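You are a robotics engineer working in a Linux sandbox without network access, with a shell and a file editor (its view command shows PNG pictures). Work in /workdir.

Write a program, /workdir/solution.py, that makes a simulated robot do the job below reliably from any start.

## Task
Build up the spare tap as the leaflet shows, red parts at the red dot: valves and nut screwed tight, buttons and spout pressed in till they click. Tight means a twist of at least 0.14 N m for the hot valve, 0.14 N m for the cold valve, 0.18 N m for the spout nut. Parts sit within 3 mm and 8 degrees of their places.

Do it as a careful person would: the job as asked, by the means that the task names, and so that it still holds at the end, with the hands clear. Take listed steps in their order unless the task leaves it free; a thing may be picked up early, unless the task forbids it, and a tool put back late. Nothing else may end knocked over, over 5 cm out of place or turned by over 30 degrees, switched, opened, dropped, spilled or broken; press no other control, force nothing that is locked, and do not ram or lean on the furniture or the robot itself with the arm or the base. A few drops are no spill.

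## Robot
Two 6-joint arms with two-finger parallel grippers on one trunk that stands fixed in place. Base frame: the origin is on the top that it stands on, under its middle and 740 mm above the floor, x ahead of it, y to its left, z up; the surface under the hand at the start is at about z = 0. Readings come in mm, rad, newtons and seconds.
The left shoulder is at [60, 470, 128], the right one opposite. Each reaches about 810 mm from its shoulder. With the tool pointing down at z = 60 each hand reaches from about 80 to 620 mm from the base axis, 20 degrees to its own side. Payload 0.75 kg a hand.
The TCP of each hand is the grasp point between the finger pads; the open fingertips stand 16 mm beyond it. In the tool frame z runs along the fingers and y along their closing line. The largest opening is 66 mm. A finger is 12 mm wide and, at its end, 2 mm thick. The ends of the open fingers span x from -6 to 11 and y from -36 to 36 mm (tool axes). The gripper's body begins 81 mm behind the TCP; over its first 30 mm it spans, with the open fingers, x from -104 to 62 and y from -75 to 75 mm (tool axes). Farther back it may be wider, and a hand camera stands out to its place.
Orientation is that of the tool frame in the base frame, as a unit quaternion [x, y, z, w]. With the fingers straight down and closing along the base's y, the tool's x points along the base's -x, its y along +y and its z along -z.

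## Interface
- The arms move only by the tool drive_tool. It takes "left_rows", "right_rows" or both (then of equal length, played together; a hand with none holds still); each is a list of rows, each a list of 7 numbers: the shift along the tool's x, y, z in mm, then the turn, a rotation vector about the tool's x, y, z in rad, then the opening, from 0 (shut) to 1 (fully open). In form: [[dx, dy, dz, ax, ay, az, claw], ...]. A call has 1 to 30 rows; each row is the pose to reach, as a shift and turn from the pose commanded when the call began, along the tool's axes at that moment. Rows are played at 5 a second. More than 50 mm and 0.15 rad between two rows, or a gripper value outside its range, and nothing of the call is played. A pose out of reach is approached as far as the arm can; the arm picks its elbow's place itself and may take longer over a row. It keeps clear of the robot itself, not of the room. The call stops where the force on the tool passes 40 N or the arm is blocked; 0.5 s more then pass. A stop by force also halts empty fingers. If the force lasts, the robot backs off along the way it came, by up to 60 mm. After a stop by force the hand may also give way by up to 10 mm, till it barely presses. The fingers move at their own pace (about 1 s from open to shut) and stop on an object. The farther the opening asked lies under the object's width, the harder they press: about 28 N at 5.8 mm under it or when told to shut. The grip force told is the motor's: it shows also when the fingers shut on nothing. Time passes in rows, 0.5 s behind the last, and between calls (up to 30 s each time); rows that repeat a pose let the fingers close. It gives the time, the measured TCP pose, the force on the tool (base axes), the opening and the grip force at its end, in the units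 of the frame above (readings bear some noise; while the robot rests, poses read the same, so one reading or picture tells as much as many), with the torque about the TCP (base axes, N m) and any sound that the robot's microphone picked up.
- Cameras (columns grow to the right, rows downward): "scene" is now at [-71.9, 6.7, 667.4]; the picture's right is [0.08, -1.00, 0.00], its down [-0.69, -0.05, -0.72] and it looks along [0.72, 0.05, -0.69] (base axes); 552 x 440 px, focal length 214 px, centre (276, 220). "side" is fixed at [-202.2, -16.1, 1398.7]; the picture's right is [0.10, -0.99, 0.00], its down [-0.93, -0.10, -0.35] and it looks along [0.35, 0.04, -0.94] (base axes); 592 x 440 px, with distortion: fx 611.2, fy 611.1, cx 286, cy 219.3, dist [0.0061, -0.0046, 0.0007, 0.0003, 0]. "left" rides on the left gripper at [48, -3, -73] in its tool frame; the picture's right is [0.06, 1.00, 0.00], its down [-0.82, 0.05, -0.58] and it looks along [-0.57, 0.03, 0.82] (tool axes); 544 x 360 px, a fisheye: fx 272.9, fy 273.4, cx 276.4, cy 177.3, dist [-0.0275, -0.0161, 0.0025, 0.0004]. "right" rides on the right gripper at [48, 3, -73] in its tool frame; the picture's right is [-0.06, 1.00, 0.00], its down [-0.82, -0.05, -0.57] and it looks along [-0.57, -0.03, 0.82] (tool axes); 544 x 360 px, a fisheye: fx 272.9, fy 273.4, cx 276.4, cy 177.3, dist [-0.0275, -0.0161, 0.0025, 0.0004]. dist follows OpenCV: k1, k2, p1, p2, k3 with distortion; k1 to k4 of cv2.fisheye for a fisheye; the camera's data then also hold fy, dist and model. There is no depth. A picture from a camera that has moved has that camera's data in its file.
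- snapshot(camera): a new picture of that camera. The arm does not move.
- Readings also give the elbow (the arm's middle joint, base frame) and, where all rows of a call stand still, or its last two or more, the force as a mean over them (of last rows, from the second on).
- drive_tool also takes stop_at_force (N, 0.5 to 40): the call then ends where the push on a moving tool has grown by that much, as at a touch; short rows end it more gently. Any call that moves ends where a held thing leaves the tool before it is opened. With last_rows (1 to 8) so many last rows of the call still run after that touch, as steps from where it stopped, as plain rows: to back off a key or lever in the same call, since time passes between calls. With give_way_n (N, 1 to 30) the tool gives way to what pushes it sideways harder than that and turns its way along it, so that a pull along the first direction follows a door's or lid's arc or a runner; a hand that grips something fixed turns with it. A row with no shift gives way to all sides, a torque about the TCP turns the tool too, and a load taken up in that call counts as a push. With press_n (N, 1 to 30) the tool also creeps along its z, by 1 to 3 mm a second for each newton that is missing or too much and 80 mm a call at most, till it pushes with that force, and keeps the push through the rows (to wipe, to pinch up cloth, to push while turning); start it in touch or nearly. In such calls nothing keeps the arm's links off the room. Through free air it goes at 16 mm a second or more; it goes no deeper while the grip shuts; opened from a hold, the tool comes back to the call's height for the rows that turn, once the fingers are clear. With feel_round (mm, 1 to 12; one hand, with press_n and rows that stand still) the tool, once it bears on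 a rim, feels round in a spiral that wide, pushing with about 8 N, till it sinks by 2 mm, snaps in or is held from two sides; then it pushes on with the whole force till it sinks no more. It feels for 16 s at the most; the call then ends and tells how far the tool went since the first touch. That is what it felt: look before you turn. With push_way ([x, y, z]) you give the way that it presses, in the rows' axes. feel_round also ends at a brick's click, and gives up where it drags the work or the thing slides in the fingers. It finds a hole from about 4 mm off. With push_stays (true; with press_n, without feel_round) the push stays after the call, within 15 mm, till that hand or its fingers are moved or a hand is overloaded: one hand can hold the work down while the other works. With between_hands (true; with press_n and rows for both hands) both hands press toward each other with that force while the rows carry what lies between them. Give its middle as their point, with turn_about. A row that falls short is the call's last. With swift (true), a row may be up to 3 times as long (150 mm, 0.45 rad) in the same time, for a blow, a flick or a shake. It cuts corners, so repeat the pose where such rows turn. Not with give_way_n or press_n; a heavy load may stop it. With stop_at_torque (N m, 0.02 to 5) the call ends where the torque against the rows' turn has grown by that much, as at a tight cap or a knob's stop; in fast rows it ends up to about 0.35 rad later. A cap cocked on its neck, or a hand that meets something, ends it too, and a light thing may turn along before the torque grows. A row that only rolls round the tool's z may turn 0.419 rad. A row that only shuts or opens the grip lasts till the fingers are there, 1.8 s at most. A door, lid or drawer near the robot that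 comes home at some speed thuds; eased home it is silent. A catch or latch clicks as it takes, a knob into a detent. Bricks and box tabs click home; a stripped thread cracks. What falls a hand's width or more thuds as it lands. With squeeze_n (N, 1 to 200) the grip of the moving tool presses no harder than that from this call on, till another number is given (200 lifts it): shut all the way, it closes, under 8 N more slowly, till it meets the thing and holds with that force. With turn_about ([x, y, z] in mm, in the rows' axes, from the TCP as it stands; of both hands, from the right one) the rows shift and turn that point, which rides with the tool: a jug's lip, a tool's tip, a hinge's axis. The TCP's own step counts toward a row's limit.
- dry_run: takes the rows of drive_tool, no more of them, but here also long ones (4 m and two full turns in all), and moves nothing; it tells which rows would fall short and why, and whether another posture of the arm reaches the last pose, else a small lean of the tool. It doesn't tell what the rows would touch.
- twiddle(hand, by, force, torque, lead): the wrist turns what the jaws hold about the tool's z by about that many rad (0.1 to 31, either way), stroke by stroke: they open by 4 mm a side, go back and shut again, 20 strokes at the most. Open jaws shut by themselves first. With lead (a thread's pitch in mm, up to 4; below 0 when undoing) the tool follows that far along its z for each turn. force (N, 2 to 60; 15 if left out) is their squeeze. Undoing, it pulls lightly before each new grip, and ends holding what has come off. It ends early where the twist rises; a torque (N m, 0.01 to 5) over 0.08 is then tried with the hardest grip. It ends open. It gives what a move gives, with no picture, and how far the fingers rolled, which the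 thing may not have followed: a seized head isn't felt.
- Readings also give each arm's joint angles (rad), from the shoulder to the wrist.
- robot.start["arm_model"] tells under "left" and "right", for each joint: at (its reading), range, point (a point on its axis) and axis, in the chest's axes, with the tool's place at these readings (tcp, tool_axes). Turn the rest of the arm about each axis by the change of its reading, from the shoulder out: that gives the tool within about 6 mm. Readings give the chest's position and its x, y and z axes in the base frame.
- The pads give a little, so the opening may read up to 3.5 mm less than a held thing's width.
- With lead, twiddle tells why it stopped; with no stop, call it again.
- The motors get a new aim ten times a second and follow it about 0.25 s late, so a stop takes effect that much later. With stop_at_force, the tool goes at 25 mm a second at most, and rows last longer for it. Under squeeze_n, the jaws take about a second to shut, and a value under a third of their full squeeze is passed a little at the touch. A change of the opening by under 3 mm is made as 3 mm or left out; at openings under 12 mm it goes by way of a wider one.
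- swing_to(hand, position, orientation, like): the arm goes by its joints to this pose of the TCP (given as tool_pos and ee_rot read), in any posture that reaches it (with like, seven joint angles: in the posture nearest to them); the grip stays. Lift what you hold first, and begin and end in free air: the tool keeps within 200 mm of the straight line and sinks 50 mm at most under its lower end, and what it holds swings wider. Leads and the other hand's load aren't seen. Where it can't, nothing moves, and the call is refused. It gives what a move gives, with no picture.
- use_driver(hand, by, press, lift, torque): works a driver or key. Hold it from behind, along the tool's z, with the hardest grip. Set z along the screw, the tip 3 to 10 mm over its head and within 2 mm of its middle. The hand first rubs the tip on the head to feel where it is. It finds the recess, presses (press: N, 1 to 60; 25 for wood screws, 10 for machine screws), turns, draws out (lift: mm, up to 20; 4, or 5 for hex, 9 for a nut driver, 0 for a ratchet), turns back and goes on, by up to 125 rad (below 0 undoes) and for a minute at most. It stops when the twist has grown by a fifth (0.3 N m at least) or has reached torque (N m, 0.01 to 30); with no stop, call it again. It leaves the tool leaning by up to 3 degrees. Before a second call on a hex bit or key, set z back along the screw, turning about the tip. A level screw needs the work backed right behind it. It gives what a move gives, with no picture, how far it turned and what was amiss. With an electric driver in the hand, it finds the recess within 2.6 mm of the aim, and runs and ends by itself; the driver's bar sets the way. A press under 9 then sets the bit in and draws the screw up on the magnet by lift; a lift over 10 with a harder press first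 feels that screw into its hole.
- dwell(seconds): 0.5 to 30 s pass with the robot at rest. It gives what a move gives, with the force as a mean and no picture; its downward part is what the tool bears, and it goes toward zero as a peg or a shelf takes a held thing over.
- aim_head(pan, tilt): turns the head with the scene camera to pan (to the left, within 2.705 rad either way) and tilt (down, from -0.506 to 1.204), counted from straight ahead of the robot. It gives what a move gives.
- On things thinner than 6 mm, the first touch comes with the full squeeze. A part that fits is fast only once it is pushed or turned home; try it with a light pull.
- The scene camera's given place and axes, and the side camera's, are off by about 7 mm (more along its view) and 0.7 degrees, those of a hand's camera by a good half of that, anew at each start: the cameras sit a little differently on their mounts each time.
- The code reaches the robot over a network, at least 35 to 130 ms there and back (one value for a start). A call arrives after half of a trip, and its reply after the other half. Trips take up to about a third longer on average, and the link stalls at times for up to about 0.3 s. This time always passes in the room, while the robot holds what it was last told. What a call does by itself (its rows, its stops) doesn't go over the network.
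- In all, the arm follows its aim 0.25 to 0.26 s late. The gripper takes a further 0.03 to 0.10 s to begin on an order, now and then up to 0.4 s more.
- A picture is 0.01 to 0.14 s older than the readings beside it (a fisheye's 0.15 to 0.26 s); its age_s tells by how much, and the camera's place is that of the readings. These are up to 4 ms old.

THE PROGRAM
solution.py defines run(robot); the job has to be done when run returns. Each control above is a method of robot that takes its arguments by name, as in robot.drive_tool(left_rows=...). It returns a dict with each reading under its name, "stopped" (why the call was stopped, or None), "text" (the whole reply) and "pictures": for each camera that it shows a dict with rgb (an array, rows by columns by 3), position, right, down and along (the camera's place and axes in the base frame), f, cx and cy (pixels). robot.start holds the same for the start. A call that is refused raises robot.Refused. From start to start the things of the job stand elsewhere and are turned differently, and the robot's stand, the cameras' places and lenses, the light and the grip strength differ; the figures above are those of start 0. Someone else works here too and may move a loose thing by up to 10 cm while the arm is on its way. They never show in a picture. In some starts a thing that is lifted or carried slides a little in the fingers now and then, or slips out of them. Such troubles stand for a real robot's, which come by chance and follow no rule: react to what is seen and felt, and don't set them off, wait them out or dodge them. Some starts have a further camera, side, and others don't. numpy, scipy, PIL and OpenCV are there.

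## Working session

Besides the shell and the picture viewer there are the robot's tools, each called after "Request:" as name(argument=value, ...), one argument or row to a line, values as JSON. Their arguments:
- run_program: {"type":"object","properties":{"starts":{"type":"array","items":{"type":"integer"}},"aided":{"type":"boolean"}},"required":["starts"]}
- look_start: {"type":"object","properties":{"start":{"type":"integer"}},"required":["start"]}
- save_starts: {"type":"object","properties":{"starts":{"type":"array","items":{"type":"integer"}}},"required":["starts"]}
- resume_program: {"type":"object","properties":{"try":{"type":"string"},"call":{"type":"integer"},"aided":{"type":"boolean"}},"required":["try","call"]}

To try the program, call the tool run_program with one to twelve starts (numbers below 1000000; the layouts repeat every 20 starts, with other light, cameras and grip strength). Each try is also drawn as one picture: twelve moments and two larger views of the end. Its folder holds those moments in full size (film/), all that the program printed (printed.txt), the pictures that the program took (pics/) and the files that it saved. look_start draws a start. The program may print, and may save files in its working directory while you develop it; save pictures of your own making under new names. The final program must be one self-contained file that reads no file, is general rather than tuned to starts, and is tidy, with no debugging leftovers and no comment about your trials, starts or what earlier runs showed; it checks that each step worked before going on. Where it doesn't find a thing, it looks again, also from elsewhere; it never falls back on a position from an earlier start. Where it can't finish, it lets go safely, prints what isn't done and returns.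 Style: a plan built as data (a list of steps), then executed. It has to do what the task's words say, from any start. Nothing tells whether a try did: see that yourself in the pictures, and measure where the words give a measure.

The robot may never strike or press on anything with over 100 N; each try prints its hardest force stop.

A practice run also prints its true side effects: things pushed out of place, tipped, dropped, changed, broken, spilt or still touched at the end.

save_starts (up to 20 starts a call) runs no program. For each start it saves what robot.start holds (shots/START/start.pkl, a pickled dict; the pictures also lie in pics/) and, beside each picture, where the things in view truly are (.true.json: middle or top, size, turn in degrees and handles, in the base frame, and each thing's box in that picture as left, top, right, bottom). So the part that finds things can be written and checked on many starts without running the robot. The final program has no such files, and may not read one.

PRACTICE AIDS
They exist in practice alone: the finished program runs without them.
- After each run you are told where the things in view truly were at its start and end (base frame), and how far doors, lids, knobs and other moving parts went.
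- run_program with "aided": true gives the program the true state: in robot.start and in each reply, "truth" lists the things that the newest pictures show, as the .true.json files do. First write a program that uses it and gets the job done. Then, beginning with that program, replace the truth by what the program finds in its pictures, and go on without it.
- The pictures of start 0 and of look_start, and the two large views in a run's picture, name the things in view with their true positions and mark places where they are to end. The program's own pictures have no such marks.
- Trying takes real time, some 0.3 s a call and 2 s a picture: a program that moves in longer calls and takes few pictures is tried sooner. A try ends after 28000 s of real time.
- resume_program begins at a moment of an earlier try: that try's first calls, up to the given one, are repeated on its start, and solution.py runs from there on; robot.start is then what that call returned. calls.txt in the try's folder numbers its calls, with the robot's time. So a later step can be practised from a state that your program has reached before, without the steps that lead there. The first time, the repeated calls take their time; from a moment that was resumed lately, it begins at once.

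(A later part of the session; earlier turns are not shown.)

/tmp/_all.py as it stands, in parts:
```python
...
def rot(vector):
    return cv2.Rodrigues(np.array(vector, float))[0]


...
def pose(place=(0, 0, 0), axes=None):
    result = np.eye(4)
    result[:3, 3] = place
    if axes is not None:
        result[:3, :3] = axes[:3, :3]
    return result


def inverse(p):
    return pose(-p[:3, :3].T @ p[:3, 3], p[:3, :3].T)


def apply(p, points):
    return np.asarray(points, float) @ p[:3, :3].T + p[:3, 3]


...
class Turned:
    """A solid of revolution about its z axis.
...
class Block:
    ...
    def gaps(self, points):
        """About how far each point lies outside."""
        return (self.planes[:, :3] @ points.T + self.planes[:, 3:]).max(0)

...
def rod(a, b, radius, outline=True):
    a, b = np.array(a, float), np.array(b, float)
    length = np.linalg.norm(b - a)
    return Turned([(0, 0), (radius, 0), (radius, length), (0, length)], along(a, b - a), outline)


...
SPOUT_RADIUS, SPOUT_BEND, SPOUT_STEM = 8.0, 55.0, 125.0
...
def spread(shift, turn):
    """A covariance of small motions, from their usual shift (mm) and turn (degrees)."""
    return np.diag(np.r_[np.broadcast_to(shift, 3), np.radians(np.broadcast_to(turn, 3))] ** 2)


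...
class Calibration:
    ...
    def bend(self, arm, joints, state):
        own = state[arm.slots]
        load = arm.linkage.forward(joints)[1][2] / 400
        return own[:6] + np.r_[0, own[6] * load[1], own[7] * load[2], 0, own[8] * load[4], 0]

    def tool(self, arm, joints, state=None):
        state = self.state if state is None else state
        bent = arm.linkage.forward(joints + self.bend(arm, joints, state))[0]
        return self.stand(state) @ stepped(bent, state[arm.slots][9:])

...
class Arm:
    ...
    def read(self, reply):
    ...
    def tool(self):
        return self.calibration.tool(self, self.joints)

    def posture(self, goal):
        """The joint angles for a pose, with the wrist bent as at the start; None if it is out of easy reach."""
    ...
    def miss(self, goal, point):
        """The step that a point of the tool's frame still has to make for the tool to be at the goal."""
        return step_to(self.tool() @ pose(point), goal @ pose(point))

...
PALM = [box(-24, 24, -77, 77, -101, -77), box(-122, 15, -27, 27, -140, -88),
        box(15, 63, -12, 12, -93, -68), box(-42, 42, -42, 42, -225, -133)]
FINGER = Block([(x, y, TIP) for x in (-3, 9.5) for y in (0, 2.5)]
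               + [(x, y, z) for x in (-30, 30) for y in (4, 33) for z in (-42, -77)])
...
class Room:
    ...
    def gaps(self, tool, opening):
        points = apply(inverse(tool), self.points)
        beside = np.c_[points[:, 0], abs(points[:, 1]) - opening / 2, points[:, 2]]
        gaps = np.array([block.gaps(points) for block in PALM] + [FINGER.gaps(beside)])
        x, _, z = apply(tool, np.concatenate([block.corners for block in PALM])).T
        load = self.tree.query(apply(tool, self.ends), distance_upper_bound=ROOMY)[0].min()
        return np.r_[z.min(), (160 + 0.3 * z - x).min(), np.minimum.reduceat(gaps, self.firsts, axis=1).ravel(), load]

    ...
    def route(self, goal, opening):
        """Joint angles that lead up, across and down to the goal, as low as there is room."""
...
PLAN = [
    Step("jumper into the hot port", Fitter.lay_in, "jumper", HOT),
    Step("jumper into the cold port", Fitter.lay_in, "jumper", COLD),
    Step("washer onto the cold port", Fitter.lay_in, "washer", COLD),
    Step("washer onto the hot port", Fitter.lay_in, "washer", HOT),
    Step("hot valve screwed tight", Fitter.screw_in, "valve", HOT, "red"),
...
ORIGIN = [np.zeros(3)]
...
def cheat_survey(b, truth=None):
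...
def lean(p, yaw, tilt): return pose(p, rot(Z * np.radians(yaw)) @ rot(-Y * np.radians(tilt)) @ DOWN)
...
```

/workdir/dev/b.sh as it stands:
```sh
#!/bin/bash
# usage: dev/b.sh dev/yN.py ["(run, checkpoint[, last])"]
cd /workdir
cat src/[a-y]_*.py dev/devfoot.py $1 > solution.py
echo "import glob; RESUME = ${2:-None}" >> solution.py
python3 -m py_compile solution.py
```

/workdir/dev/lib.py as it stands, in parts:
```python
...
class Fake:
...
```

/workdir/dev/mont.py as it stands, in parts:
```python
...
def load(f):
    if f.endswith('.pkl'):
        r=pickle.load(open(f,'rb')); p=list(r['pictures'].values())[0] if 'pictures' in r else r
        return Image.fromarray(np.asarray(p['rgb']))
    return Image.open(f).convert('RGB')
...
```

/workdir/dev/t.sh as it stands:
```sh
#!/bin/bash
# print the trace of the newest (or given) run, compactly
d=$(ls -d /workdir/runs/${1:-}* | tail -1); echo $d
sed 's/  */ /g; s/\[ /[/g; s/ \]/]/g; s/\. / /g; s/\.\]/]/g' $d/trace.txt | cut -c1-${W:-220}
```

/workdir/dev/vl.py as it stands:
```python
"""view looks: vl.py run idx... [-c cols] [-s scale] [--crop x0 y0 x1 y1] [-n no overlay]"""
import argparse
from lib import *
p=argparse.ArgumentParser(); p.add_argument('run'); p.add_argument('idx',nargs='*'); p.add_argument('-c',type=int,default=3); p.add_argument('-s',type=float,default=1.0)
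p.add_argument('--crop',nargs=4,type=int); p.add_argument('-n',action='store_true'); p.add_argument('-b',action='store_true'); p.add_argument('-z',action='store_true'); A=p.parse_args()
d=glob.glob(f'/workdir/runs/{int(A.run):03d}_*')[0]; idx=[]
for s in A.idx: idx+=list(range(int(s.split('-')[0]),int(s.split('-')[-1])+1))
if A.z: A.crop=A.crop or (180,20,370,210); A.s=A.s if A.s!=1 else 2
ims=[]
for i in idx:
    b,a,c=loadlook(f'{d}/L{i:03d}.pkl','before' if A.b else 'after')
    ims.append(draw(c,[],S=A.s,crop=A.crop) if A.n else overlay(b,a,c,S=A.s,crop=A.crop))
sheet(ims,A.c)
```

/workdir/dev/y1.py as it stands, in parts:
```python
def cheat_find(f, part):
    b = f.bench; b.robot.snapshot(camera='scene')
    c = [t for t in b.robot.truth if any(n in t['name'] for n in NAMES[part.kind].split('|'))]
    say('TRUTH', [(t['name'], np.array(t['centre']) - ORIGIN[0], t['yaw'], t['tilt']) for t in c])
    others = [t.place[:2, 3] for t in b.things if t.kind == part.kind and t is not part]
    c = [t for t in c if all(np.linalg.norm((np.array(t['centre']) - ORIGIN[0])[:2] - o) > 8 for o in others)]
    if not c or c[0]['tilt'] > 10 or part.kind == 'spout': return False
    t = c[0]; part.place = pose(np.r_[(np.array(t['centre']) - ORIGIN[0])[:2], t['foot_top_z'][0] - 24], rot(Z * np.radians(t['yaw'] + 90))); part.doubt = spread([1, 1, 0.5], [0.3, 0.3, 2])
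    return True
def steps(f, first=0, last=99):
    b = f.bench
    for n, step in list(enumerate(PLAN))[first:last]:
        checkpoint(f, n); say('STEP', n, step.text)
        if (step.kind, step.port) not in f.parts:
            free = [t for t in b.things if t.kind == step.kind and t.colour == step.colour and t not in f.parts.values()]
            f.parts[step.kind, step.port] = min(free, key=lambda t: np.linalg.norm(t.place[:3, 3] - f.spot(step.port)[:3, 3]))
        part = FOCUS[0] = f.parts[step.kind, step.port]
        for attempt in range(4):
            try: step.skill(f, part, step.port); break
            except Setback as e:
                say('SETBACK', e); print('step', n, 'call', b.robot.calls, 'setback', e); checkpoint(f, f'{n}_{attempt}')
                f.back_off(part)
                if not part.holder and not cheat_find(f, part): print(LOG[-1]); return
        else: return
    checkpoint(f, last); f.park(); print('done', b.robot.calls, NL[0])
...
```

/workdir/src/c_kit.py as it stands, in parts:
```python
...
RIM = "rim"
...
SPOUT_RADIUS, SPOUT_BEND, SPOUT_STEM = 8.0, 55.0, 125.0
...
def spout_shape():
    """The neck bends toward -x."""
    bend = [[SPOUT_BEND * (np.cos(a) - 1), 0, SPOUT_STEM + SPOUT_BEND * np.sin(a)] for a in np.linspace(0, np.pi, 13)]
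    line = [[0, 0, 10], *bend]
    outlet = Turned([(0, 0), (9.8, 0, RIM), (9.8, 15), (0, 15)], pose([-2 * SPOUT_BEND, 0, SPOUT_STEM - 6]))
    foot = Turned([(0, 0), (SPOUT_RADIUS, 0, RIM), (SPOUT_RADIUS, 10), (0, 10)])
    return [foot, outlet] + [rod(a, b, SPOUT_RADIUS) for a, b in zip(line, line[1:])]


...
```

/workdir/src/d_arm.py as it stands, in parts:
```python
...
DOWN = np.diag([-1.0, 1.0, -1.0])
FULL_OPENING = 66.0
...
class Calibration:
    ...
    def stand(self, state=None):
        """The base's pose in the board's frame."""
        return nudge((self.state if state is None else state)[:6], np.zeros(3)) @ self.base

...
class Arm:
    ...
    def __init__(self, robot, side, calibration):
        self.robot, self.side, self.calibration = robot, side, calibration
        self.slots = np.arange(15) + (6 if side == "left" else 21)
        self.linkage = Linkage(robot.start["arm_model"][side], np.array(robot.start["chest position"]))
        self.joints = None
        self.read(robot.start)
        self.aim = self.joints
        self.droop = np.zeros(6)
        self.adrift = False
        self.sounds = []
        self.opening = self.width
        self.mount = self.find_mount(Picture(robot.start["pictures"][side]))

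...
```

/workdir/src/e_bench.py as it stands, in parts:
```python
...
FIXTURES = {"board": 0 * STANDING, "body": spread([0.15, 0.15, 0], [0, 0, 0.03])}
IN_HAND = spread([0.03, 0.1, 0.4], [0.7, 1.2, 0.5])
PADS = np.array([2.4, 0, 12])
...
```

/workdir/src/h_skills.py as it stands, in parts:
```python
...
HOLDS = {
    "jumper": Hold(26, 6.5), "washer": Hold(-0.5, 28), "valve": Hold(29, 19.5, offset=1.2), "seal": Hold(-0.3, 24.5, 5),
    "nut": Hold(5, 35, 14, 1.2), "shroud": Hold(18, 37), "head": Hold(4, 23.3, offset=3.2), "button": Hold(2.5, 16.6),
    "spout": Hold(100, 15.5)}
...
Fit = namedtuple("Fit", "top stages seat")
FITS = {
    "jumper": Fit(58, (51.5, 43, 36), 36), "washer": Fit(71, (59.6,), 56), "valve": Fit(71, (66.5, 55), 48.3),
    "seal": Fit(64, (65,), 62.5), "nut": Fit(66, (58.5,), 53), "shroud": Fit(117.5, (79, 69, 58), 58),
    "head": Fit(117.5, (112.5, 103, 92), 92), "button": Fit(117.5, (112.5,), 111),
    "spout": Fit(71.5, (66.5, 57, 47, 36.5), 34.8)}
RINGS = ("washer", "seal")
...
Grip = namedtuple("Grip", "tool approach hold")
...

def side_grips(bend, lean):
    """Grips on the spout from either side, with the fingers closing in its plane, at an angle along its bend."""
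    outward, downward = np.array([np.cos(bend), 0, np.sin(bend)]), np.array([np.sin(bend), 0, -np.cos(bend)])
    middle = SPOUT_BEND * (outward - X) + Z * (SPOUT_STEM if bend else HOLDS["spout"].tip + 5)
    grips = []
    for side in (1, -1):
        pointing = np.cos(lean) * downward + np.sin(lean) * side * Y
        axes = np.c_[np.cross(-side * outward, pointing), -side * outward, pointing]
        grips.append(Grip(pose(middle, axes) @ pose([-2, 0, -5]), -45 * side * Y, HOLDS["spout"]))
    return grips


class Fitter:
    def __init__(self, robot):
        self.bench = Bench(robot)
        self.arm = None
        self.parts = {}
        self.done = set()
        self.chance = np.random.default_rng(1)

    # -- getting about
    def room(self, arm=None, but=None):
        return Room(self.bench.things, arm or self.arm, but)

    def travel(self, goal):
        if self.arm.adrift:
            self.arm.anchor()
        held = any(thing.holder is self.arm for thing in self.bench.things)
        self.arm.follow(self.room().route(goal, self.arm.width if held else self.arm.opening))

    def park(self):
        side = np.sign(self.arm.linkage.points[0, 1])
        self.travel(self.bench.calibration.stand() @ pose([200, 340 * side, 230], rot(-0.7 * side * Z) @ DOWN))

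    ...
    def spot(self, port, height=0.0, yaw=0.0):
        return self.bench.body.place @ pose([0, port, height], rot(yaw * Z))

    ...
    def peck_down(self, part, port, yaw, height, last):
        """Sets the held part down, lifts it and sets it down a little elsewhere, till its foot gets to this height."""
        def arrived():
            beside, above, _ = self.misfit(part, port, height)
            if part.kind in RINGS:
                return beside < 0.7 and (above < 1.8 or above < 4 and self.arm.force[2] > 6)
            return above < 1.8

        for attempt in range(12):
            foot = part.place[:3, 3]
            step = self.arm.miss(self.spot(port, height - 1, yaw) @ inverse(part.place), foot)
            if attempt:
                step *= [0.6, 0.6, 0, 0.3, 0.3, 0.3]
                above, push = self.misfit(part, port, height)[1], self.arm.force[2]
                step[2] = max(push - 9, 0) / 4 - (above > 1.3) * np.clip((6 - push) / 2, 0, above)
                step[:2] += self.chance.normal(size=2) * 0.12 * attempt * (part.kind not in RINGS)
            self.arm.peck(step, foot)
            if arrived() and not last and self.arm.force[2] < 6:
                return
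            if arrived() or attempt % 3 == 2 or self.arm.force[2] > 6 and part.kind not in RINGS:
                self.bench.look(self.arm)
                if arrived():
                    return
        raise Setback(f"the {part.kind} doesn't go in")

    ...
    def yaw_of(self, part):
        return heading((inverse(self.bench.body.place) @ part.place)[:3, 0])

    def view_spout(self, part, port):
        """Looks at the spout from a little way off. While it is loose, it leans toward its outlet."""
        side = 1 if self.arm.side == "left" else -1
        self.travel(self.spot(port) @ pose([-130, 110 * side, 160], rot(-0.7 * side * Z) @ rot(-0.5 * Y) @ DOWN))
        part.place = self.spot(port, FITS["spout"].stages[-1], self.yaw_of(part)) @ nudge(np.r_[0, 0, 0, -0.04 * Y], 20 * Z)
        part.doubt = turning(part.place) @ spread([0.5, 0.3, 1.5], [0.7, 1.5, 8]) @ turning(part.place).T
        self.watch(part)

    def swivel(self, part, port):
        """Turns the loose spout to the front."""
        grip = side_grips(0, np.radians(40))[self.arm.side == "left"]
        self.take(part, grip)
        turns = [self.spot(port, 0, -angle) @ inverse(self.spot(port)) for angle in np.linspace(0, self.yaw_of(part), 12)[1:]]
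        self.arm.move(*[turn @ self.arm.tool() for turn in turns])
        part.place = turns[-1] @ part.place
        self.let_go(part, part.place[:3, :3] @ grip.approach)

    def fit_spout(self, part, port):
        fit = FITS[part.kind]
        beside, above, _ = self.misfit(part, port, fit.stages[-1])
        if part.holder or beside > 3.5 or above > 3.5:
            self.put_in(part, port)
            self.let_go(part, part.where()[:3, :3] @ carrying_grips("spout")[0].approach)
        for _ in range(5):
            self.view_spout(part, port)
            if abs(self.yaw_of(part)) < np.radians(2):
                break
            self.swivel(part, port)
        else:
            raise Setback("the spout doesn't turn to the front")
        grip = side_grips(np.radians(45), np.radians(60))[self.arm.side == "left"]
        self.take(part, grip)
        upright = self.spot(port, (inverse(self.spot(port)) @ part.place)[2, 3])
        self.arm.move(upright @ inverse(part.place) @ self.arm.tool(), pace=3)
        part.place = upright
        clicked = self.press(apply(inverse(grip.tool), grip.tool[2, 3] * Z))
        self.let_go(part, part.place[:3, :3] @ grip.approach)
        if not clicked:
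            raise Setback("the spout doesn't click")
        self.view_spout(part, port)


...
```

```bash
cd /workdir && python3 - <<'E'
import pickle,glob,numpy as np
L=pickle.load(open(glob.glob('runs/046*')[0]+'/log.pkl','rb'))
t=None; rows=[]
for n,kw,r in L:
    dt=r.get('t',0)-t if t and 't' in r else 0
    t=r.get('t',t); rows.append((n,dt,r['wall']))
for name in ('drive_tool','snapshot'):
    a=np.array([(d,w) for n,d,w in rows if n==name]); print(name,len(a),'robot s',a[:,0].sum().round(),'wall',a[:,1].sum().round(), 'median wall',np.median(a[:,1]).round(2))
print([(n[0],round(d,1),round(w,1)) for n,d,w in rows[:30]])
E
nproc; uptime; ps aux --sort=-%cpu | head -5 | cut -c1-150
```

```text
drive_tool 93 robot s 215.0 wall 831.0 median wall 10.17
snapshot 55 robot s 0.0 wall 49.0 median wall 0.89
[('d', 0, 2.9), ('d', 2.8, 2.0), ('s', 0, 0.7), ('d', 2.4, 1.8), ('s', 0, 0.7), ('d', 1.3, 0.9), ('d', 1.6, 5.8), ('d', 1.8, 7.8), ('s', 0, 0.8), ('d', 3.4, 5.3), ('s', 0, 0.8), ('d', 1.7, 1.8), ('s', 0, 0.7), ('d', 2.5, 4.2), ('d', 2.2, 6.6), ('d', 2.2, 5.4), ('d', 2.2, 8.5), ('d', 2.2, 9.5), ('d', 2.1, 10.2), ('s', 0, 1.0), ('d', 2.6, 11.5), ('s', 0, 0.9), ('d', 2.5, 11.4), ('d', 2.2, 10.0), ('s', 0, 1.0), ('d', 2.6, 11.7), ('s', 0, 0.9), ('d', 2.6, 12.9), ('s', 0, 0.8), ('d', 2.5, 11.8)]
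2
 04:43:28 up 17:38,  0 users,  load average: 0.00, 0.00, 0.00
USER       PID %CPU %MEM    VSZ   RSS TTY      STAT START   TIME COMMAND
root         1  0.1  0.3  65804 13556 ?        S<Ll Jan02   1:56 /process_api --firecracker-init --addr 0.0.0.0:2024 --max-ws-buffer-size 32768 --bloc
root      7237  0.0  0.0      0     0 ?        I    03:12   0:00 [kworker/1:2-events]
root      7580  0.0  0.0      0     0 ?        I    04:11   0:00 [kworker/0:2-virtio_vsock]
```

```bash
cd /workdir && python3 - <<'E'
p='src/e_bench.py'; s=open(p).read()
s=s.replace("IN_HAND = spread([0.03, 0.1, 0.4], [0.7, 1.2, 0.5])","IN_HAND = spread([0.03, 0.1, 0.4], [0.4, 0.4, 0.3])")
open(p,'w').write(s)
p='src/c_kit.py'; s=open(p).read()
s=s.replace('''    foot = Turned([(0, 0), (SPOUT_RADIUS, 0, RIM), (SPOUT_RADIUS, 10), (0, 10)])
    return [foot, outlet] + [rod(a, b, SPOUT_RADIUS) for a, b in zip(line, line[1:])]
''','''    stem = Turned([(0, 0), (SPOUT_RADIUS, 0, RIM), (SPOUT_RADIUS, SPOUT_STEM - 0.1, RIM), (SPOUT_RADIUS, SPOUT_STEM),
                   (0, SPOUT_STEM)])
    return [stem, outlet] + [rod(a, b, SPOUT_RADIUS) for a, b in zip(bend, bend[1:])]
''').replace("    line = [[0, 0, 10], *bend]\n","")
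open(p,'w').write(s)
p='src/h_skills.py'; s=open(p).read()
s=s.replace('"spout": Fit(71.5, (66.5, 57, 47, 36.5), 34.8)}','"spout": Fit(71.5, (66.5, 57, 47, 39.5), 34.8)}')
s=s.replace('self.spot(port, FITS["spout"].stages[-1], self.yaw_of(part))','self.spot(port, FITS["spout"].seat + 1, self.yaw_of(part))')
s=s.replace('''            step = self.arm.miss(self.spot(port, height - 1, yaw) @ inverse(part.place), foot)
            if attempt:
''','''            step = self.arm.miss(self.spot(port, height - 1, yaw) @ inverse(part.place), foot)
            step[3:] *= height == FITS[part.kind].stages[0]
            if attempt:
''')
open(p,'w').write(s)
p='dev/y1.py'; s=open(p).read()
s=s.replace("for attempt in range(4):","for attempt in range(ATTEMPTS):").replace("def cheat_find","ATTEMPTS = 1\ndef cheat_find",1)
open(p,'w').write(s)
E
cd dev && export OMP_NUM_THREADS=1 OPENBLAS_NUM_THREADS=1 && python3 vl.py 46 153 154 155 156 -s 1.5 -c 4 --crop 170 0 380 360; cd ..; dev/b.sh dev/y1.py "(45, 14)"
```

```text
(no output)
```

View /workdir/v/a.png

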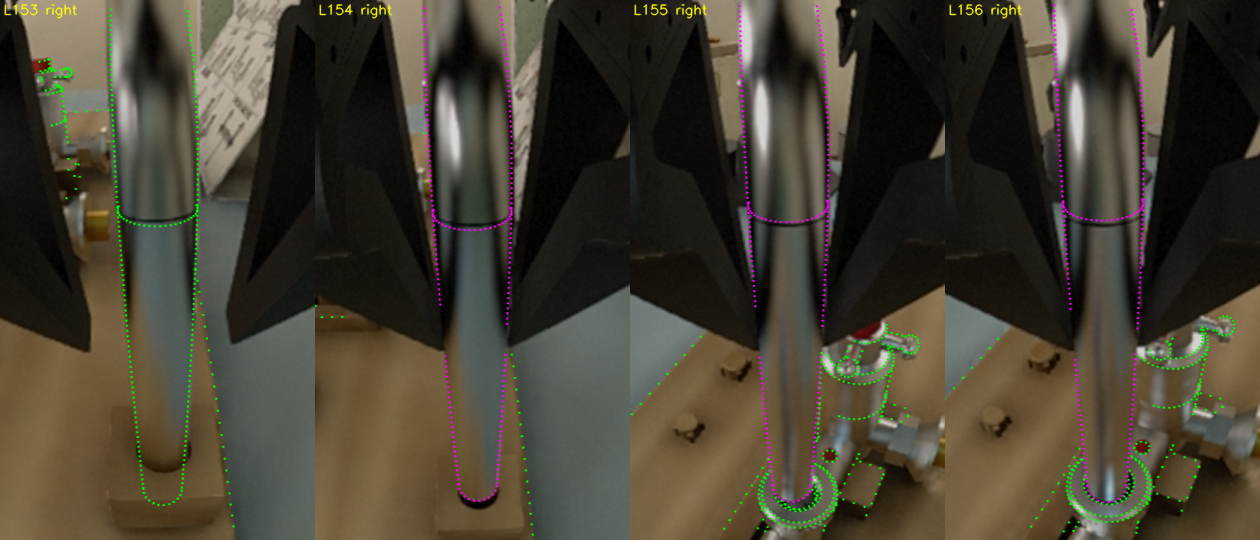

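```bash
cd /workdir && python3 - <<'E'
p='src/c_kit.py'; s=open(p).read()
s=s.replace('''    stem = Turned([(0, 0), (SPOUT_RADIUS, 0, RIM), (SPOUT_RADIUS, SPOUT_STEM - 0.1, RIM), (SPOUT_RADIUS, SPOUT_STEM),
                   (0, SPOUT_STEM)])
''','''    stem = Turned([(0, 0), (SPOUT_RADIUS, 0, RIM), (SPOUT_RADIUS, 126, RIM), (SPOUT_RADIUS, 126.1), (0, 126.1)])
''')
open(p,'w').write(s)
E
dev/b.sh dev/y1.py "(45, 14)"
```

```text
(no output)
```

Request:
resume_program(
  try="045_start0",
  call=586,
  aided=true,
)

```text
start 0: the program ran to its end; ended at 933 s after 60 calls; force stops 0; side effects: none; picture: runs/047_start0/film.png
truly, at the start (base frame, mm): valve jumper middle [223.0, 140.0, 42.0], turned -90.0 degrees; fibre washer middle [223.0, 80.0, 35.0], turned -90.0 degrees; valve shroud middle [368.0, 145.0, 41.0], turned -90.0 degrees; cross head middle [338.0, 240.0, 33.0], turned -110.0 degrees; valve jumper middle [223.0, -180.0, 42.0], turned -90.0 degrees; fibre washer middle [223.0, -120.0, 35.0], turned -90.0 degrees; valve shroud middle [368.0, -185.0, 41.0], turned -90.0 degrees; cross head middle [338.0, -280.0, 33.0], turned -70.0 degrees; spout seal middle [223.0, 15.0, 36.0], turned -90.0 degrees; hot valve middle [298.0, 155.0, 60.0], turned -90.0 degrees; index button middle [253.0, 225.0, 30.0], turned -90.0 degrees; cold valve middle [298.0, -195.0, 60.0], turned -90.0 degrees; index button middle [253.0, -265.0, 30.0], turned -90.0 degrees; spout nut middle [223.0, -55.0, 33.0], turned -90.0 degrees; swan neck spout middle [425.0, -205.0, 117.0], turned 180.0 degrees; mixer body middle [350.0, -20.0, 56.0], turned -90.0 degrees
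truly, at the end (base frame, mm): valve shroud middle [323.0, 53.0, 99.0], turned -136.0 degrees; cross head middle [323.0, 54.0, 125.0], turned -88.0 degrees; valve shroud middle [322.0, -96.0, 99.0], turned 126.0 degrees; cross head middle [322.0, -96.0, 125.0], turned -3.0 degrees; index button middle [323.0, 54.0, 141.0], turned -138.0 degrees; index button middle [323.0, -96.0, 141.0], turned -91.0 degrees; spout nut middle [323.0, -21.0, 84.0], turned -142.0 degrees; swan neck spout middle [264.0, -13.0, 152.0], turned -97.0 degrees; mixer body middle [350.0, -21.0, 56.0], turned -90.0 degrees; mixer board middle [313.0, -20.0, 30.0], turned -90.0 degrees; mixer leaflet middle [576.0, 242.0, 133.0], turned -90.0 degrees
step 14 call 643 setback the right hand finds no free way
TRUTH [('swan neck spout', array([-49.,   7., 128.]), -97.0, 2)]
wall 179 cpu 7
```

```bash
cd /workdir && dev/t.sh | cut -c1-170 | head -80
```

```text
/workdir/runs/047_start0
checkpoint 14 after call 586
STEP 14 spout pressed in
 travel l c587 to[-116 361.7 204.5] yaw-40 miss[0.6 -0.3 -2.4] elbow2.09
 travel r c588 to[111.6 -285.2 108.4] yaw90 miss[-1.5 0.6 0.6] elbow1.79
 L152 r c589 m0.23 corr[-1 1.3 0.3] F[-2.4 0.1 -1] cpu0.2 | spout m0.22/197 at[111.8 -246.8 0.8] tilt[-0.5 2.7] yaw-89 true[107 -186 92] -177.0 3
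 L153 r c591 m0.21 corr[-0.2 0.3 -0] F[-3.2 -1.4 0.1] cpu0.2 | spout m0.19/235 at[111.9 -246.9 0.8] tilt[-0.6 2.7] yaw-89 true[107 -186 92] -177.0 3
 trim True c592 miss[-0.1 -0.2 0.4]
 jaws 0 -> 16.0 grip 28.0
 L154 r c595 m0.31 corr[-0.1 0.1 -0.1] F[1.7 0.6 -2.3] cpu0.3 | spout m0.23/217 at[111.7 -247.4 50] tilt[-0.8 2.4] yaw-88 hand[35 -1.8 99] true[107 -186 140] -177.0 3
 travel r c596 to[10 -1.4 190.9] yaw104 miss[0.4 1.8 4] elbow1.08
 L155 r c597 m0.24 corr[-0 0.7 0.1] F[-2.5 -3.3 -2.9] cpu0.4 | spout m0.25/219 at[9.3 -4.2 82.6] tilt[0.1 0.1] yaw-75 hand[34.9 -1.3 98.4] true[-6 51 175] -164.0 1
 L156 r c599 m0.25 corr[0.2 0 -0.1] F[2.5 3 -0.2] cpu0.2 | spout m0.26/218 at[10.9 -2.7 73.7] tilt[0.1 -0.1] yaw-76 hand[35 -1.4 98.2] true[-4 53 166] -165.0 1
 peck c600 step[-0.8 1.1 -7.8] -> [9.6 -1.2 63.2] F[3.9 4.3 0.8]
 peck c601 step[0.4 -0.2 -6.9] -> [10.4 -2.5 55.4] F[1.8 3.1 -0.5]
 peck c602 step[-0.3 1.1 -9] -> [10.2 -1 49] F[1.8 2.1 1.1]
 peck c603 step[-0.1 -0.4 -10.2] -> [9.8 -1.9 37.9] F[2.7 4.3 -0.1]
 L157 r c604 m0.25 corr[-0.1 0.2 -0] F[2.7 4.3 -0.1] cpu0.3 | spout m0.25/193 at[9.5 -1 37.8] tilt[0.2 -0.6] yaw-75 hand[34.5 -1.5 98.5] true[-6 53 131] -164.0 0
 travel r c607 to[-120.8 -111.6 159.1] yaw40 miss[-0.2 1.3 -3.8] elbow2.07
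 L158 r c608 m0.20 corr[0.1 -0.3 0.1] F[0.5 1.3 -0.2] cpu0.3 | spout m0.24/99 at[10.2 -1.9 36.7] tilt[-1.2 2.3] yaw-77 true[-6 57 128] -165.0 2
 travel r c609 to[-37.6 -7.7 146.2] yaw15 miss[1.2 1.2 1.1] elbow1.58
 L159 r c610 m0.22 corr[1.3 -0.4 0.2] F[-0.6 -2.9 -0.6] cpu0.3 | spout m0.24/181 at[10.2 -0.4 36.7] tilt[-1.3 1.8] yaw-73 true[-6 57 128] -165.0 2
 L160 r c612 m0.19 corr[0.5 -0.2 0.1] F[-0.7 -2.6 -0.6] cpu0.3 | spout m0.21/210 at[10 -0.6 36.5] tilt[-1.3 1.8] yaw-73 true[-6 57 128] -165.0 2
 trim True c613 miss[0.4 0.1 0.2]
 jaws 0 -> 16.0 grip 27.7
 travel r c618 to[-120.9 -111 159.2] yaw40 miss[1.2 0.5 -1.8] elbow2.06
 L161 r c619 m0.22 corr[0.3 -0.3 0.3] F[-0.7 -0.4 0.1] cpu0.3 | spout m0.31/102 at[10.6 -0.7 36.3] tilt[-3.2 -0.3] yaw4 true[-49 0 128] -90.0 2
 travel r c620 to[7.9 -47.8 146.2] yaw97 miss[-0.5 -0.4 -1] elbow1.79
 L162 r c621 m0.23 corr[-0.6 1 -0.2] F[1.1 -0.3 0.6] cpu0.3 | spout m0.24/181 at[11.1 -1.9 36.4] tilt[-2.5 -0.2] yaw3 true[-49 0 128] -90.0 2
 L163 r c623 m0.25 corr[0.2 0.4 -0.3] F[-2.2 -2.4 -1.4] cpu0.3 | spout m0.20/210 at[10.8 -1.9 36.5] tilt[-2.4 -0.4] yaw3 true[-49 0 128] -90.0 2
 trim True c625 miss[0.8 -0.4 1]
 jaws 0 -> 16.0 grip 28.2
 travel r c630 to[-120.9 -111 159.2] yaw40 miss[0.1 0.7 -1.7] elbow2.06
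 L164 r c631 m0.22 corr[0.1 -0.4 -0.1] F[0 -0.2 1] cpu0.3 | spout m0.30/104 at[10.5 -0.7 36.4] tilt[-3.3 -0.3] yaw3 true[-49 4 128] -94.0 2
 travel r c632 to[6.6 -47.8 146.3] yaw96 miss[-1.6 0 -0.5] elbow1.81
 L165 r c633 m0.23 corr[-0.4 0.7 -0.2] F[1.2 -0.3 2.2] cpu0.3 | spout m0.23/180 at[10.9 -1.3 36.3] tilt[-2.3 0.1] yaw1 true[-49 4 128] -94.0 2
 L166 r c635 m0.24 corr[0.1 0.7 -0.3] F[-1.6 -2.3 -0.4] cpu0.3 | spout m0.20/210 at[10.6 -1.5 36.4] tilt[-2.3 -0.1] yaw1 true[-49 4 128] -94.0 2
 trim True c637 miss[-0.2 -0.1 -0]
 jaws 0 -> 16.0 grip 28.1
 travel r c642 to[-121 -111 159.2] yaw40 miss[-0.2 0.9 -0.3] elbow2.07
 L167 r c643 m0.21 corr[0.5 -0.4 0.4] F[0.5 -0.2 -0.2] cpu0.3 | spout m0.28/105 at[10.5 -0.7 35.9] tilt[-3.3 -0.3] yaw0 true[-49 7 128] -97.0 2
SETBACK the right hand finds no free way
checkpoint 14_0 after call 643
TRUTH [('swan neck spout', array([-49., 7., 128]), -97.0, 2)]
```

```bash
cd /workdir/dev && export OMP_NUM_THREADS=1 OPENBLAS_NUM_THREADS=1 && python3 vl.py 47 161 162 167 -s 1.0 -c 3; cat > plan3.py <<'E'
from lib import *
import json
for n in (0,3,8,10,11):
    r=Fake(n); f=Fitter(r); b=f.bench; cheat_survey(b,json.load(open(f'/workdir/shots/{n}/pics/000_scene.true.json'))['things'])
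    print('start',n,ORIGIN[0])
    for step in PLAN:
        free=[t for t in b.things if t.kind==step.kind and t.colour==step.colour and t not in f.parts.values()]
        part=f.parts[step.kind,step.port]=min(free,key=lambda t:np.linalg.norm(t.place[:3,3]-f.spot(step.port)[:3,3])); part.place=f.spot(step.port,FITS[part.kind].seat,0)
    a=b.arms['right']; room=f.room(a)
    for p,yaw,t in (([-90,0,255],0,0),([-110,0,240],0,15),([-120,0,235],0,25),([-100,0,250],40,15),([-90,-20,255],40,0),([-60,-30,260],60,0)):
        T=lean(p,yaw,t); j=a.posture(T); print('  ',p,yaw,t,j,round(room.gaps(T,66).min()))
    g=side_grips(np.radians(45),np.radians(60))[0]; T=part.place@pose(g.approach)@g.tool; print('  bend approach',T[:3,3],T[:3,2],room.gaps(T,36).min(), a.posture(T))
E
python3 plan3.py
```

```text
start 0 [313. -20.  24.]
   [-90, 0, 255] 0 0 [1.2 0.5 0.6 0.  2.  1.2] 28
   [-110, 0, 240] 0 15 [ 1.4  0.4  0.9 -0.3  1.8  1.3] 28
   [-120, 0, 235] 0 25 [ 1.5  0.3  1.1 -0.4  1.7  1.4] 28
   [-100, 0, 250] 40 15 [ 1.3  0.3  1.1 -0.1  1.6  0.6] 21
   [-90, -20, 255] 40 0 [1.2 0.4 0.8 0.  1.9 0.5] 28
   [-60, -30, 260] 60 0 [1.1 0.4 0.7 0.  2.  0.1] 27
  bend approach [ -9.1 -48.3 201.7] [ 0.4  0.9 -0.4] 21.37383285744029 [ 0.9 -0.1  2.2  2.   0.3 -2.9]
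start 3 [263. -20.  24.]
   [-90, 0, 255] 0 0 [1.3 0.4 0.8 0.  1.9 1.3] 28
   [-110, 0, 240] 0 15 [ 1.5  0.4  1.  -0.3  1.8  1.4] 28
   [-120, 0, 235] 0 25 [ 1.6  0.3  1.1 -0.4  1.7  1.5] 28
   [-100, 0, 250] 40 15 [ 1.4  0.2  1.1 -0.2  1.6  0.7] 21
   [-90, -20, 255] 40 0 [1.3 0.3 0.9 0.  1.9 0.6] 28
   [-60, -30, 260] 60 0 [1.2 0.4 0.9 0.  1.9 0.2] 27
  bend approach [ -9.1 -48.3 201.7] [ 0.4  0.9 -0.4] 21.37383285744029 [ 1.1 -0.2  2.3 -0.7 -0.1 -0.2]
start 8 [313. -70.  24.]
   [-90, 0, 255] 0 0 [1.2 0.3 1.  0.  1.8 1.2] 28
   [-110, 0, 240] 0 15 [ 1.3  0.2  1.2 -0.3  1.7  1.3] 28
   [-120, 0, 235] 0 25 [ 1.4  0.2  1.3 -0.4  1.6  1.4] 28
   [-100, 0, 250] 40 15 [ 1.3  0.1  1.3 -0.1  1.5  0.6] 21
   [-90, -20, 255] 40 0 [1.2 0.2 1.1 0.  1.8 0.5] 28
   [-60, -30, 260] 60 0 [1.1 0.2 1.1 0.  1.8 0. ] 27
  bend approach [ -9.1 -48.3 201.7] [ 0.4  0.9 -0.4] 21.37383285744029 [ 0.8 -0.3  2.3  1.8  0.4 -2.8]
start 10 [363. -20.  24.]
   [-90, 0, 255] 0 0 None 28
   [-110, 0, 240] 0 15 [ 1.3  0.4  0.8 -0.3  1.8  1.2] 28
   [-120, 0, 235] 0 25 [ 1.4  0.4  1.  -0.4  1.6  1.3] 28
   [-100, 0, 250] 40 15 [ 1.2  0.3  1.  -0.1  1.6  0.5] 21
   [-90, -20, 255] 40 0 [1.1 0.6 0.6 0.  2.  0.4] 28
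   [-60, -30, 260] 60 0 None 27
  bend approach [ -9.1 -48.3 201.7] [ 0.4  0.9 -0.4] 21.37383285744029 [ 0.8 -0.   2.1  1.8  0.4 -2.8]
start 11 [363.  30.  24.]
   [-90, 0, 255] 0 0 None 28
   [-110, 0, 240] 0 15 None 28
   [-120, 0, 235] 0 25 [ 1.4  0.7  0.5 -0.4  1.8  1.2] 28
   [-100, 0, 250] 40 15 [ 1.2  0.6  0.5 -0.1  1.8  0.5] 21
   [-90, -20, 255] 40 0 None 28
   [-60, -30, 260] 60 0 None 27
  bend approach [ -9.1 -48.3 201.7] [ 0.4  0.9 -0.4] 21.37383285744029 [ 0.9  0.1  1.9  1.8  0.3 -2.7]
```

View /workdir/v/a.png

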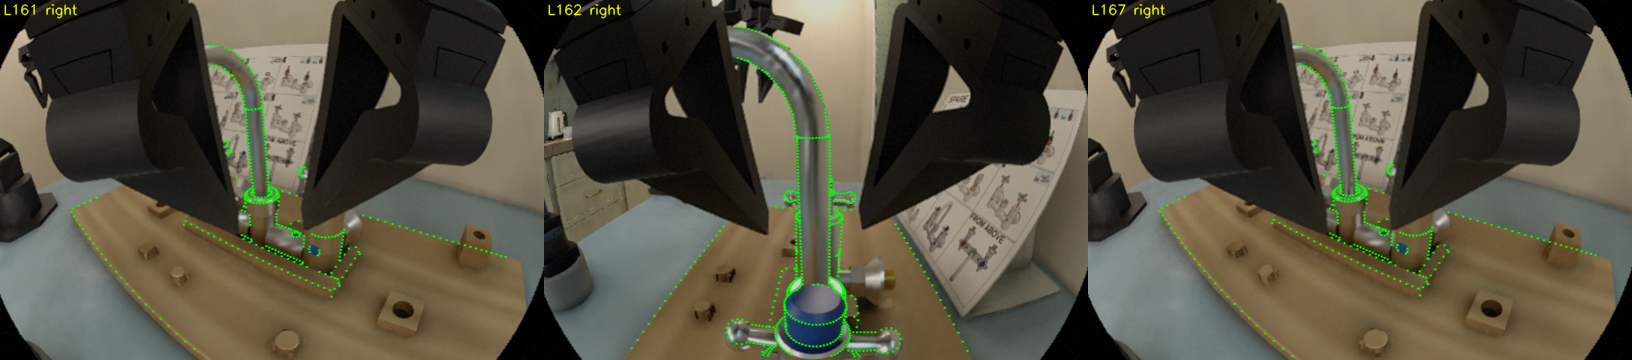

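```bash
cd /workdir/dev && export OMP_NUM_THREADS=1 OPENBLAS_NUM_THREADS=1 && cat > plan3.py <<'E'
from lib import *
import json
res={}
for n in (0,3,8,10,11):
    r=Fake(n); f=Fitter(r); b=f.bench; cheat_survey(b,json.load(open(f'/workdir/shots/{n}/pics/000_scene.true.json'))['things'])
    for step in PLAN:
        free=[t for t in b.things if t.kind==step.kind and t.colour==step.colour and t not in f.parts.values()]
        part=f.parts[step.kind,step.port]=min(free,key=lambda t:np.linalg.norm(t.place[:3,3]-f.spot(step.port)[:3,3])); part.place=f.spot(step.port,FITS[part.kind].seat,0)
    a=b.arms['right']; room=f.room(a); others=f.room(a,part)
    for p,yaw,t in (([-150,0,190],0,25),([-140,0,200],0,20),([-140,-10,190],15,25)):
        T=lean(p,yaw,t); j=a.posture(T); res.setdefault(f'view {p} {yaw} {t} gap {room.gaps(T,66).min():.0f}',[]).append(j if j is None else j[[2,3,4]])
    for phi in (25,35,45):
        for l in (30,40,50,90,105):
            for flip in (0,1):
                g=side_grips(np.radians(phi),np.radians(l))[0]; tool=g.tool@pose([2,0,0])@pose(axes=rot(Z*np.pi*flip))@pose([-2,0,0]); T=part.place@tool; j=a.posture(T)
                pts=apply(inverse(T),apply(part.place,part.skin)); pts=pts[pts[:,2]<-3]; gp=min(FINGER.gaps(np.c_[pts[:,0],abs(pts[:,1])-8,pts[:,2]]).min(),min(bl.gaps(pts).min() for bl in PALM)) if len(pts) else 99
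                res.setdefault(f'phi {phi} lean {l} flip {flip} own gap {gp:.1f} others {others.gaps(T,36).min():.0f} cam looks {T[:3,:3]@np.array([-.57,0,.82])}',[]).append(j if j is None else j[[4,5]])
for k,v in res.items(): print(k,*v)
E
python3 plan3.py
```

```text
view [-150, 0, 190] 0 25 gap 32 [ 1.2 -0.4  1.6] [ 1.2 -0.4  1.6] [ 1.5 -0.4  1.5] [ 1.2 -0.4  1.5] [ 0.9 -0.4  1.6]
view [-140, 0, 200] 0 20 gap 28 [ 1.2 -0.3  1.6] [ 1.2 -0.3  1.6] [ 1.4 -0.3  1.5] [ 1.1 -0.3  1.6] [ 0.8 -0.3  1.7]
view [-140, -10, 190] 15 25 gap 27 [ 1.4 -0.4  1.4] [ 1.4 -0.4  1.4] [ 1.6 -0.4  1.3] [ 1.4 -0.4  1.3] [ 1.1 -0.4  1.4]
phi 25 lean 30 flip 0 own gap -12.4 others 70 cam looks [ 0.2  0.9 -0.4] [ 0.7 -0.5] [ 0.8 -0.4] [ 0.7 -0.6] [ 0.8 -0.7] [ 0.8 -0.6]
phi 25 lean 30 flip 1 own gap -10.5 others 72 cam looks [ 0.4 -0.1 -0.9] [0.7 2.6] [0.7 2.8] [0.7 2.5] [0.8 2.4] [0.8 2.5]
phi 25 lean 40 flip 0 own gap -7.0 others 62 cam looks [ 0.1  1.  -0.2] [ 0.5 -0.8] [ 0.5 -0.5] [ 0.5 -0.9] [ 0.6 -1. ] [ 0.6 -0.8]
phi 25 lean 40 flip 1 own gap -5.3 others 70 cam looks [ 0.4  0.1 -0.9] [0.5 2.4] [0.5 2.6] [0.5 2.2] [0.6 2.2] [0.6 2.3]
phi 25 lean 50 flip 0 own gap -2.9 others 46 cam looks [ 0.   1.  -0.1] [ 0.4 -1.3] [ 0.3 -1. ] [ 0.4 -1.5] [ 0.5 -1.4] [ 0.5 -1.2]
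phi 25 lean 50 flip 1 own gap -2.8 others 60 cam looks [ 0.4  0.3 -0.9] [0.4 1.8] [0.3 2.1] [0.4 1.6] [0.5 1.7] [0.4 1.9]
phi 25 lean 90 flip 0 own gap 67.1 others 1 cam looks [-0.2  0.8  0.5] [ 1.  -2.9] [ 1. -3.] [ 1.1 -2.9] [ 1.1 -2.8] [ 1.  -2.8]
phi 25 lean 90 flip 1 own gap 67.1 others -3 cam looks [ 0.2  0.8 -0.5] [1.  0.2] [1.  0.1] [1.1 0.3] [1.1 0.3] [1.  0.4]
phi 25 lean 105 flip 0 own gap 0.7 others -4 cam looks [-0.3  0.6  0.7] [ 1.4 -3. ] None [ 1.4 -3. ] [ 1.4 -2.9] [ 1.3 -2.9]
phi 25 lean 105 flip 1 own gap 0.8 others -8 cam looks [ 0.1  0.9 -0.3] [1.4 0.1] [1.4 0.1] [1.5 0.1] [1.4 0.2] [1.3 0.3]
phi 35 lean 30 flip 0 own gap -12.8 others 73 cam looks [ 0.2  0.9 -0.3] [ 0.7 -0.3] [ 0.7 -0.2] [ 0.6 -0.4] [ 0.7 -0.5] [ 0.7 -0.5]
phi 35 lean 30 flip 1 own gap -10.5 others 75 cam looks [ 0.6 -0.1 -0.8] [0.7 2.8] [0.7 3. ] [0.6 2.7] [0.6 2.6] [0.7 2.7]
phi 35 lean 40 flip 0 own gap -7.0 others 65 cam looks [ 0.2  1.  -0.2] [ 0.4 -0.5] [ 0.5 -0.2] [ 0.4 -0.7] [ 0.4 -0.8] [ 0.5 -0.7]
phi 35 lean 40 flip 1 own gap -5.3 others 74 cam looks [ 0.6  0.1 -0.8] [0.4 2.6] [0.4 2.9] [0.4 2.4] [0.4 2.3] [0.5 2.5]
phi 35 lean 50 flip 0 own gap -2.7 others 49 cam looks [ 0.1  1.  -0.1] [ 0.2 -1.1] [ 0.2 -0.5] [ 0.2 -1.5] [ 0.3 -1.5] [ 0.3 -1.2]
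phi 35 lean 50 flip 1 own gap -2.7 others 63 cam looks [ 0.6  0.3 -0.8] [0.2 1.9] [0.2 2.6] [0.2 1.6] [0.3 1.6] [0.3 1.9]
phi 35 lean 90 flip 0 own gap 62.1 others 13 cam looks [-0.3  0.8  0.5] None None None [ 1.  -2.9] [ 0.9 -2.9]
phi 35 lean 90 flip 1 own gap 62.1 others 9 cam looks [ 0.3  0.8 -0.5] [1.  0.1] [ 1. -0.] [1.1 0.1] [1.  0.2] [1.  0.2]
phi 35 lean 105 flip 0 own gap 1.1 others 7 cam looks [-0.4  0.6  0.6] None None None None [ 1.3 -3. ]
phi 35 lean 105 flip 1 own gap 1.1 others -6 cam looks [ 0.2  0.9 -0.3] [1.3 0. ] [ 1.3 -0.1] [1.4 0. ] [1.4 0.1] [1.3 0.2]
phi 45 lean 30 flip 0 own gap -12.3 others 77 cam looks [ 0.3  0.9 -0.3] [ 0.6 -0.1] [0.7 0.1] [ 0.6 -0.1] [ 0.6 -0.3] [ 0.7 -0.3]
phi 45 lean 30 flip 1 own gap -10.5 others 77 cam looks [ 0.7 -0.1 -0.7] None None None [0.6 2.9] [0.6 2.9]
phi 45 lean 40 flip 0 own gap -6.9 others 66 cam looks [ 0.2  1.  -0.2] [ 0.4 -0.1] [0.5 0.1] [ 0.3 -0.2] [ 0.3 -0.4] [ 0.4 -0.4]
phi 45 lean 40 flip 1 own gap -5.2 others 74 cam looks [ 0.7  0.1 -0.7] None None [0.3 2.9] [0.3 2.7] [0.4 2.8]
phi 45 lean 50 flip 0 own gap -2.7 others 50 cam looks [ 0.1  1.  -0.1] [ 0.1 -0.4] [0.2 0.3] [ 0.1 -1.2] [ 0.1 -1.4] [ 0.2 -0.9]
phi 45 lean 50 flip 1 own gap -2.6 others 63 cam looks [ 0.7  0.3 -0.7] [0.1 2.7] [ 0.2 -2.8] [0.1 1.7] [0.1 1.6] [0.1 2.2]
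phi 45 lean 90 flip 0 own gap 56.1 others 25 cam looks [-0.4  0.8  0.4] None [0.9 3. ] None None None
phi 45 lean 90 flip 1 own gap 56.1 others 13 cam looks [ 0.4  0.8 -0.4] [ 1.  -0.1] [ 1.  -0.2] [ 1.1 -0.1] [1. 0.] [0.9 0. ]
phi 45 lean 105 flip 0 own gap 0.8 others 10 cam looks [-0.5  0.6  0.5] None [1.3 3. ] None None None
phi 45 lean 105 flip 1 own gap 0.9 others 7 cam looks [ 0.2  0.9 -0.2] [ 1.3 -0.1] [ 1.3 -0.2] [ 1.4 -0.1] [ 1.3 -0. ] [1.3 0. ]
```

```bash
cd /workdir && python3 - <<'E'
p='src/h_skills.py'; s=open(p).read()
a=s.index('def side_grips'); b=s.index('class Fitter')
s=s[:a]+'''def side_grip(arm, bend, lean):
    """A grip on the spout from the arm's side, with the fingers closing in its plane, at an angle along its bend.
    On the stem the camera is under the fingers, on the bend it is over them."""
    outward, downward = np.array([np.cos(bend), 0, np.sin(bend)]), np.array([np.sin(bend), 0, -np.cos(bend)])
    middle = SPOUT_BEND * (outward - X) + Z * (SPOUT_STEM if bend else HOLDS["spout"].tip + 5)
    pointing = np.cos(lean) * downward - np.sin(lean) * arm.leftward * Y
    closing = outward * arm.leftward * (-1 if bend else 1)
    tool = pose(middle, np.c_[np.cross(closing, pointing), closing, pointing]) @ pose([-2, 0, -5])
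    return Grip(tool, 45 * arm.leftward * Y, HOLDS["spout"])


'''+s[b:]
s=s.replace('side_grips(0, np.radians(40))[self.arm.side == "left"]','side_grip(self.arm, 0, np.radians(40))')
s=s.replace('side_grips(np.radians(45), np.radians(60))[self.arm.side == "left"]','side_grip(self.arm, np.radians(40), np.radians(75))')
s=s.replace('''        side = np.sign(self.arm.linkage.points[0, 1])
        self.travel(self.bench.calibration.stand() @ pose([200, 340 * side, 230], rot(-0.7 * side * Z) @ DOWN))''','''        side = self.arm.leftward
        self.travel(self.bench.calibration.stand() @ pose([200, 340 * side, 230], rot(-0.7 * side * Z) @ DOWN))''')
s=s.replace('''        """Looks at the spout from a little way off. While it is loose, it leans toward its outlet."""
        side = 1 if self.arm.side == "left" else -1
        self.travel(self.spot(port) @ pose([-130, 110 * side, 160], rot(-0.7 * side * Z) @ rot(-0.5 * Y) @ DOWN))
''','''        """Looks at the spout from the front. While it is loose, it leans toward its outlet."""
        self.arm.opening = FULL_OPENING
        self.travel(self.spot(port) @ pose([-160, 0, 190], rot(-0.44 * Y) @ DOWN))
''')
open(p,'w').write(s)
p='src/d_arm.py'; s=open(p).read()
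s=s.replace('''        self.slots = np.arange(15) + (6 if side == "left" else 21)
''','''        self.leftward, first = (1, 6) if side == "left" else (-1, 21)
        self.slots = first + np.arange(15)
''')
open(p,'w').write(s)
E
cd dev && export OMP_NUM_THREADS=1 OPENBLAS_NUM_THREADS=1 && cat > plan3.py <<'E'
from lib import *
import json
for n in (0,3,8,10,11):
    r=Fake(n); f=Fitter(r); b=f.bench; cheat_survey(b,json.load(open(f'/workdir/shots/{n}/pics/000_scene.true.json'))['things'])
    for step in PLAN:
        free=[t for t in b.things if t.kind==step.kind and t.colour==step.colour and t not in f.parts.values()]
        part=f.parts[step.kind,step.port]=min(free,key=lambda t:np.linalg.norm(t.place[:3,3]-f.spot(step.port)[:3,3])); part.place=f.spot(step.port,FITS[part.kind].seat,0)
    a=b.arms['right']; room=f.room(a); others=f.room(a,part)
    g=side_grip(a,np.radians(40),np.radians(75)); T=part.place@g.tool; g0=side_grip(a,0,np.radians(40))
    V=f.spot(0)@pose([-160,0,190],rot(-0.44*Y)@DOWN); a.joints=a.posture(V); a.aim=a.joints
    path=room.route(part.place@pose(g.approach)@g.tool,36); a.joints=path[-1]
    print(n,a.posture(T),others.gaps(T,36).min().round(),T[:3,:3]@np.array([-.57,0,.82]),'stem',a.posture(part.place@g0.tool),len(path),min(room.gaps(b.calibration.tool(a,j),36).min() for j in path).round(), len(room.route(V,66)))
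E
python3 plan3.py; cd ..; dev/b.sh dev/y1.py "(45, 14)"
```

```text
0 [0.9 0.1 2.1 2.1 0.6 0.1] 18.0 [ 0.5  0.6 -0.6] stem [ 0.9  0.2  1.6  0.6  0.8 -1. ] 25 22.0 25
3 [ 1.  -0.   2.2  2.3  0.6 -0. ] 18.0 [ 0.5  0.6 -0.6] stem [ 1.   0.1  1.8  0.6  0.7 -0.9] 25 22.0 25
8 [ 0.7 -0.   2.2  2.   0.7  0.1] 18.0 [ 0.5  0.6 -0.6] stem [ 0.8  0.1  1.8  0.7  0.8 -1.1] 24 19.0 24
10 [0.8 0.2 1.9 2.  0.7 0.2] 18.0 [ 0.5  0.6 -0.6] stem [ 0.8  0.3  1.5  0.6  0.9 -1.1] 24 20.0 24
11 [0.8 0.3 1.8 2.  0.6 0.3] 18.0 [ 0.5  0.6 -0.6] stem [ 0.9  0.5  1.3  0.5  0.9 -0.9] 23 20.0 23
```

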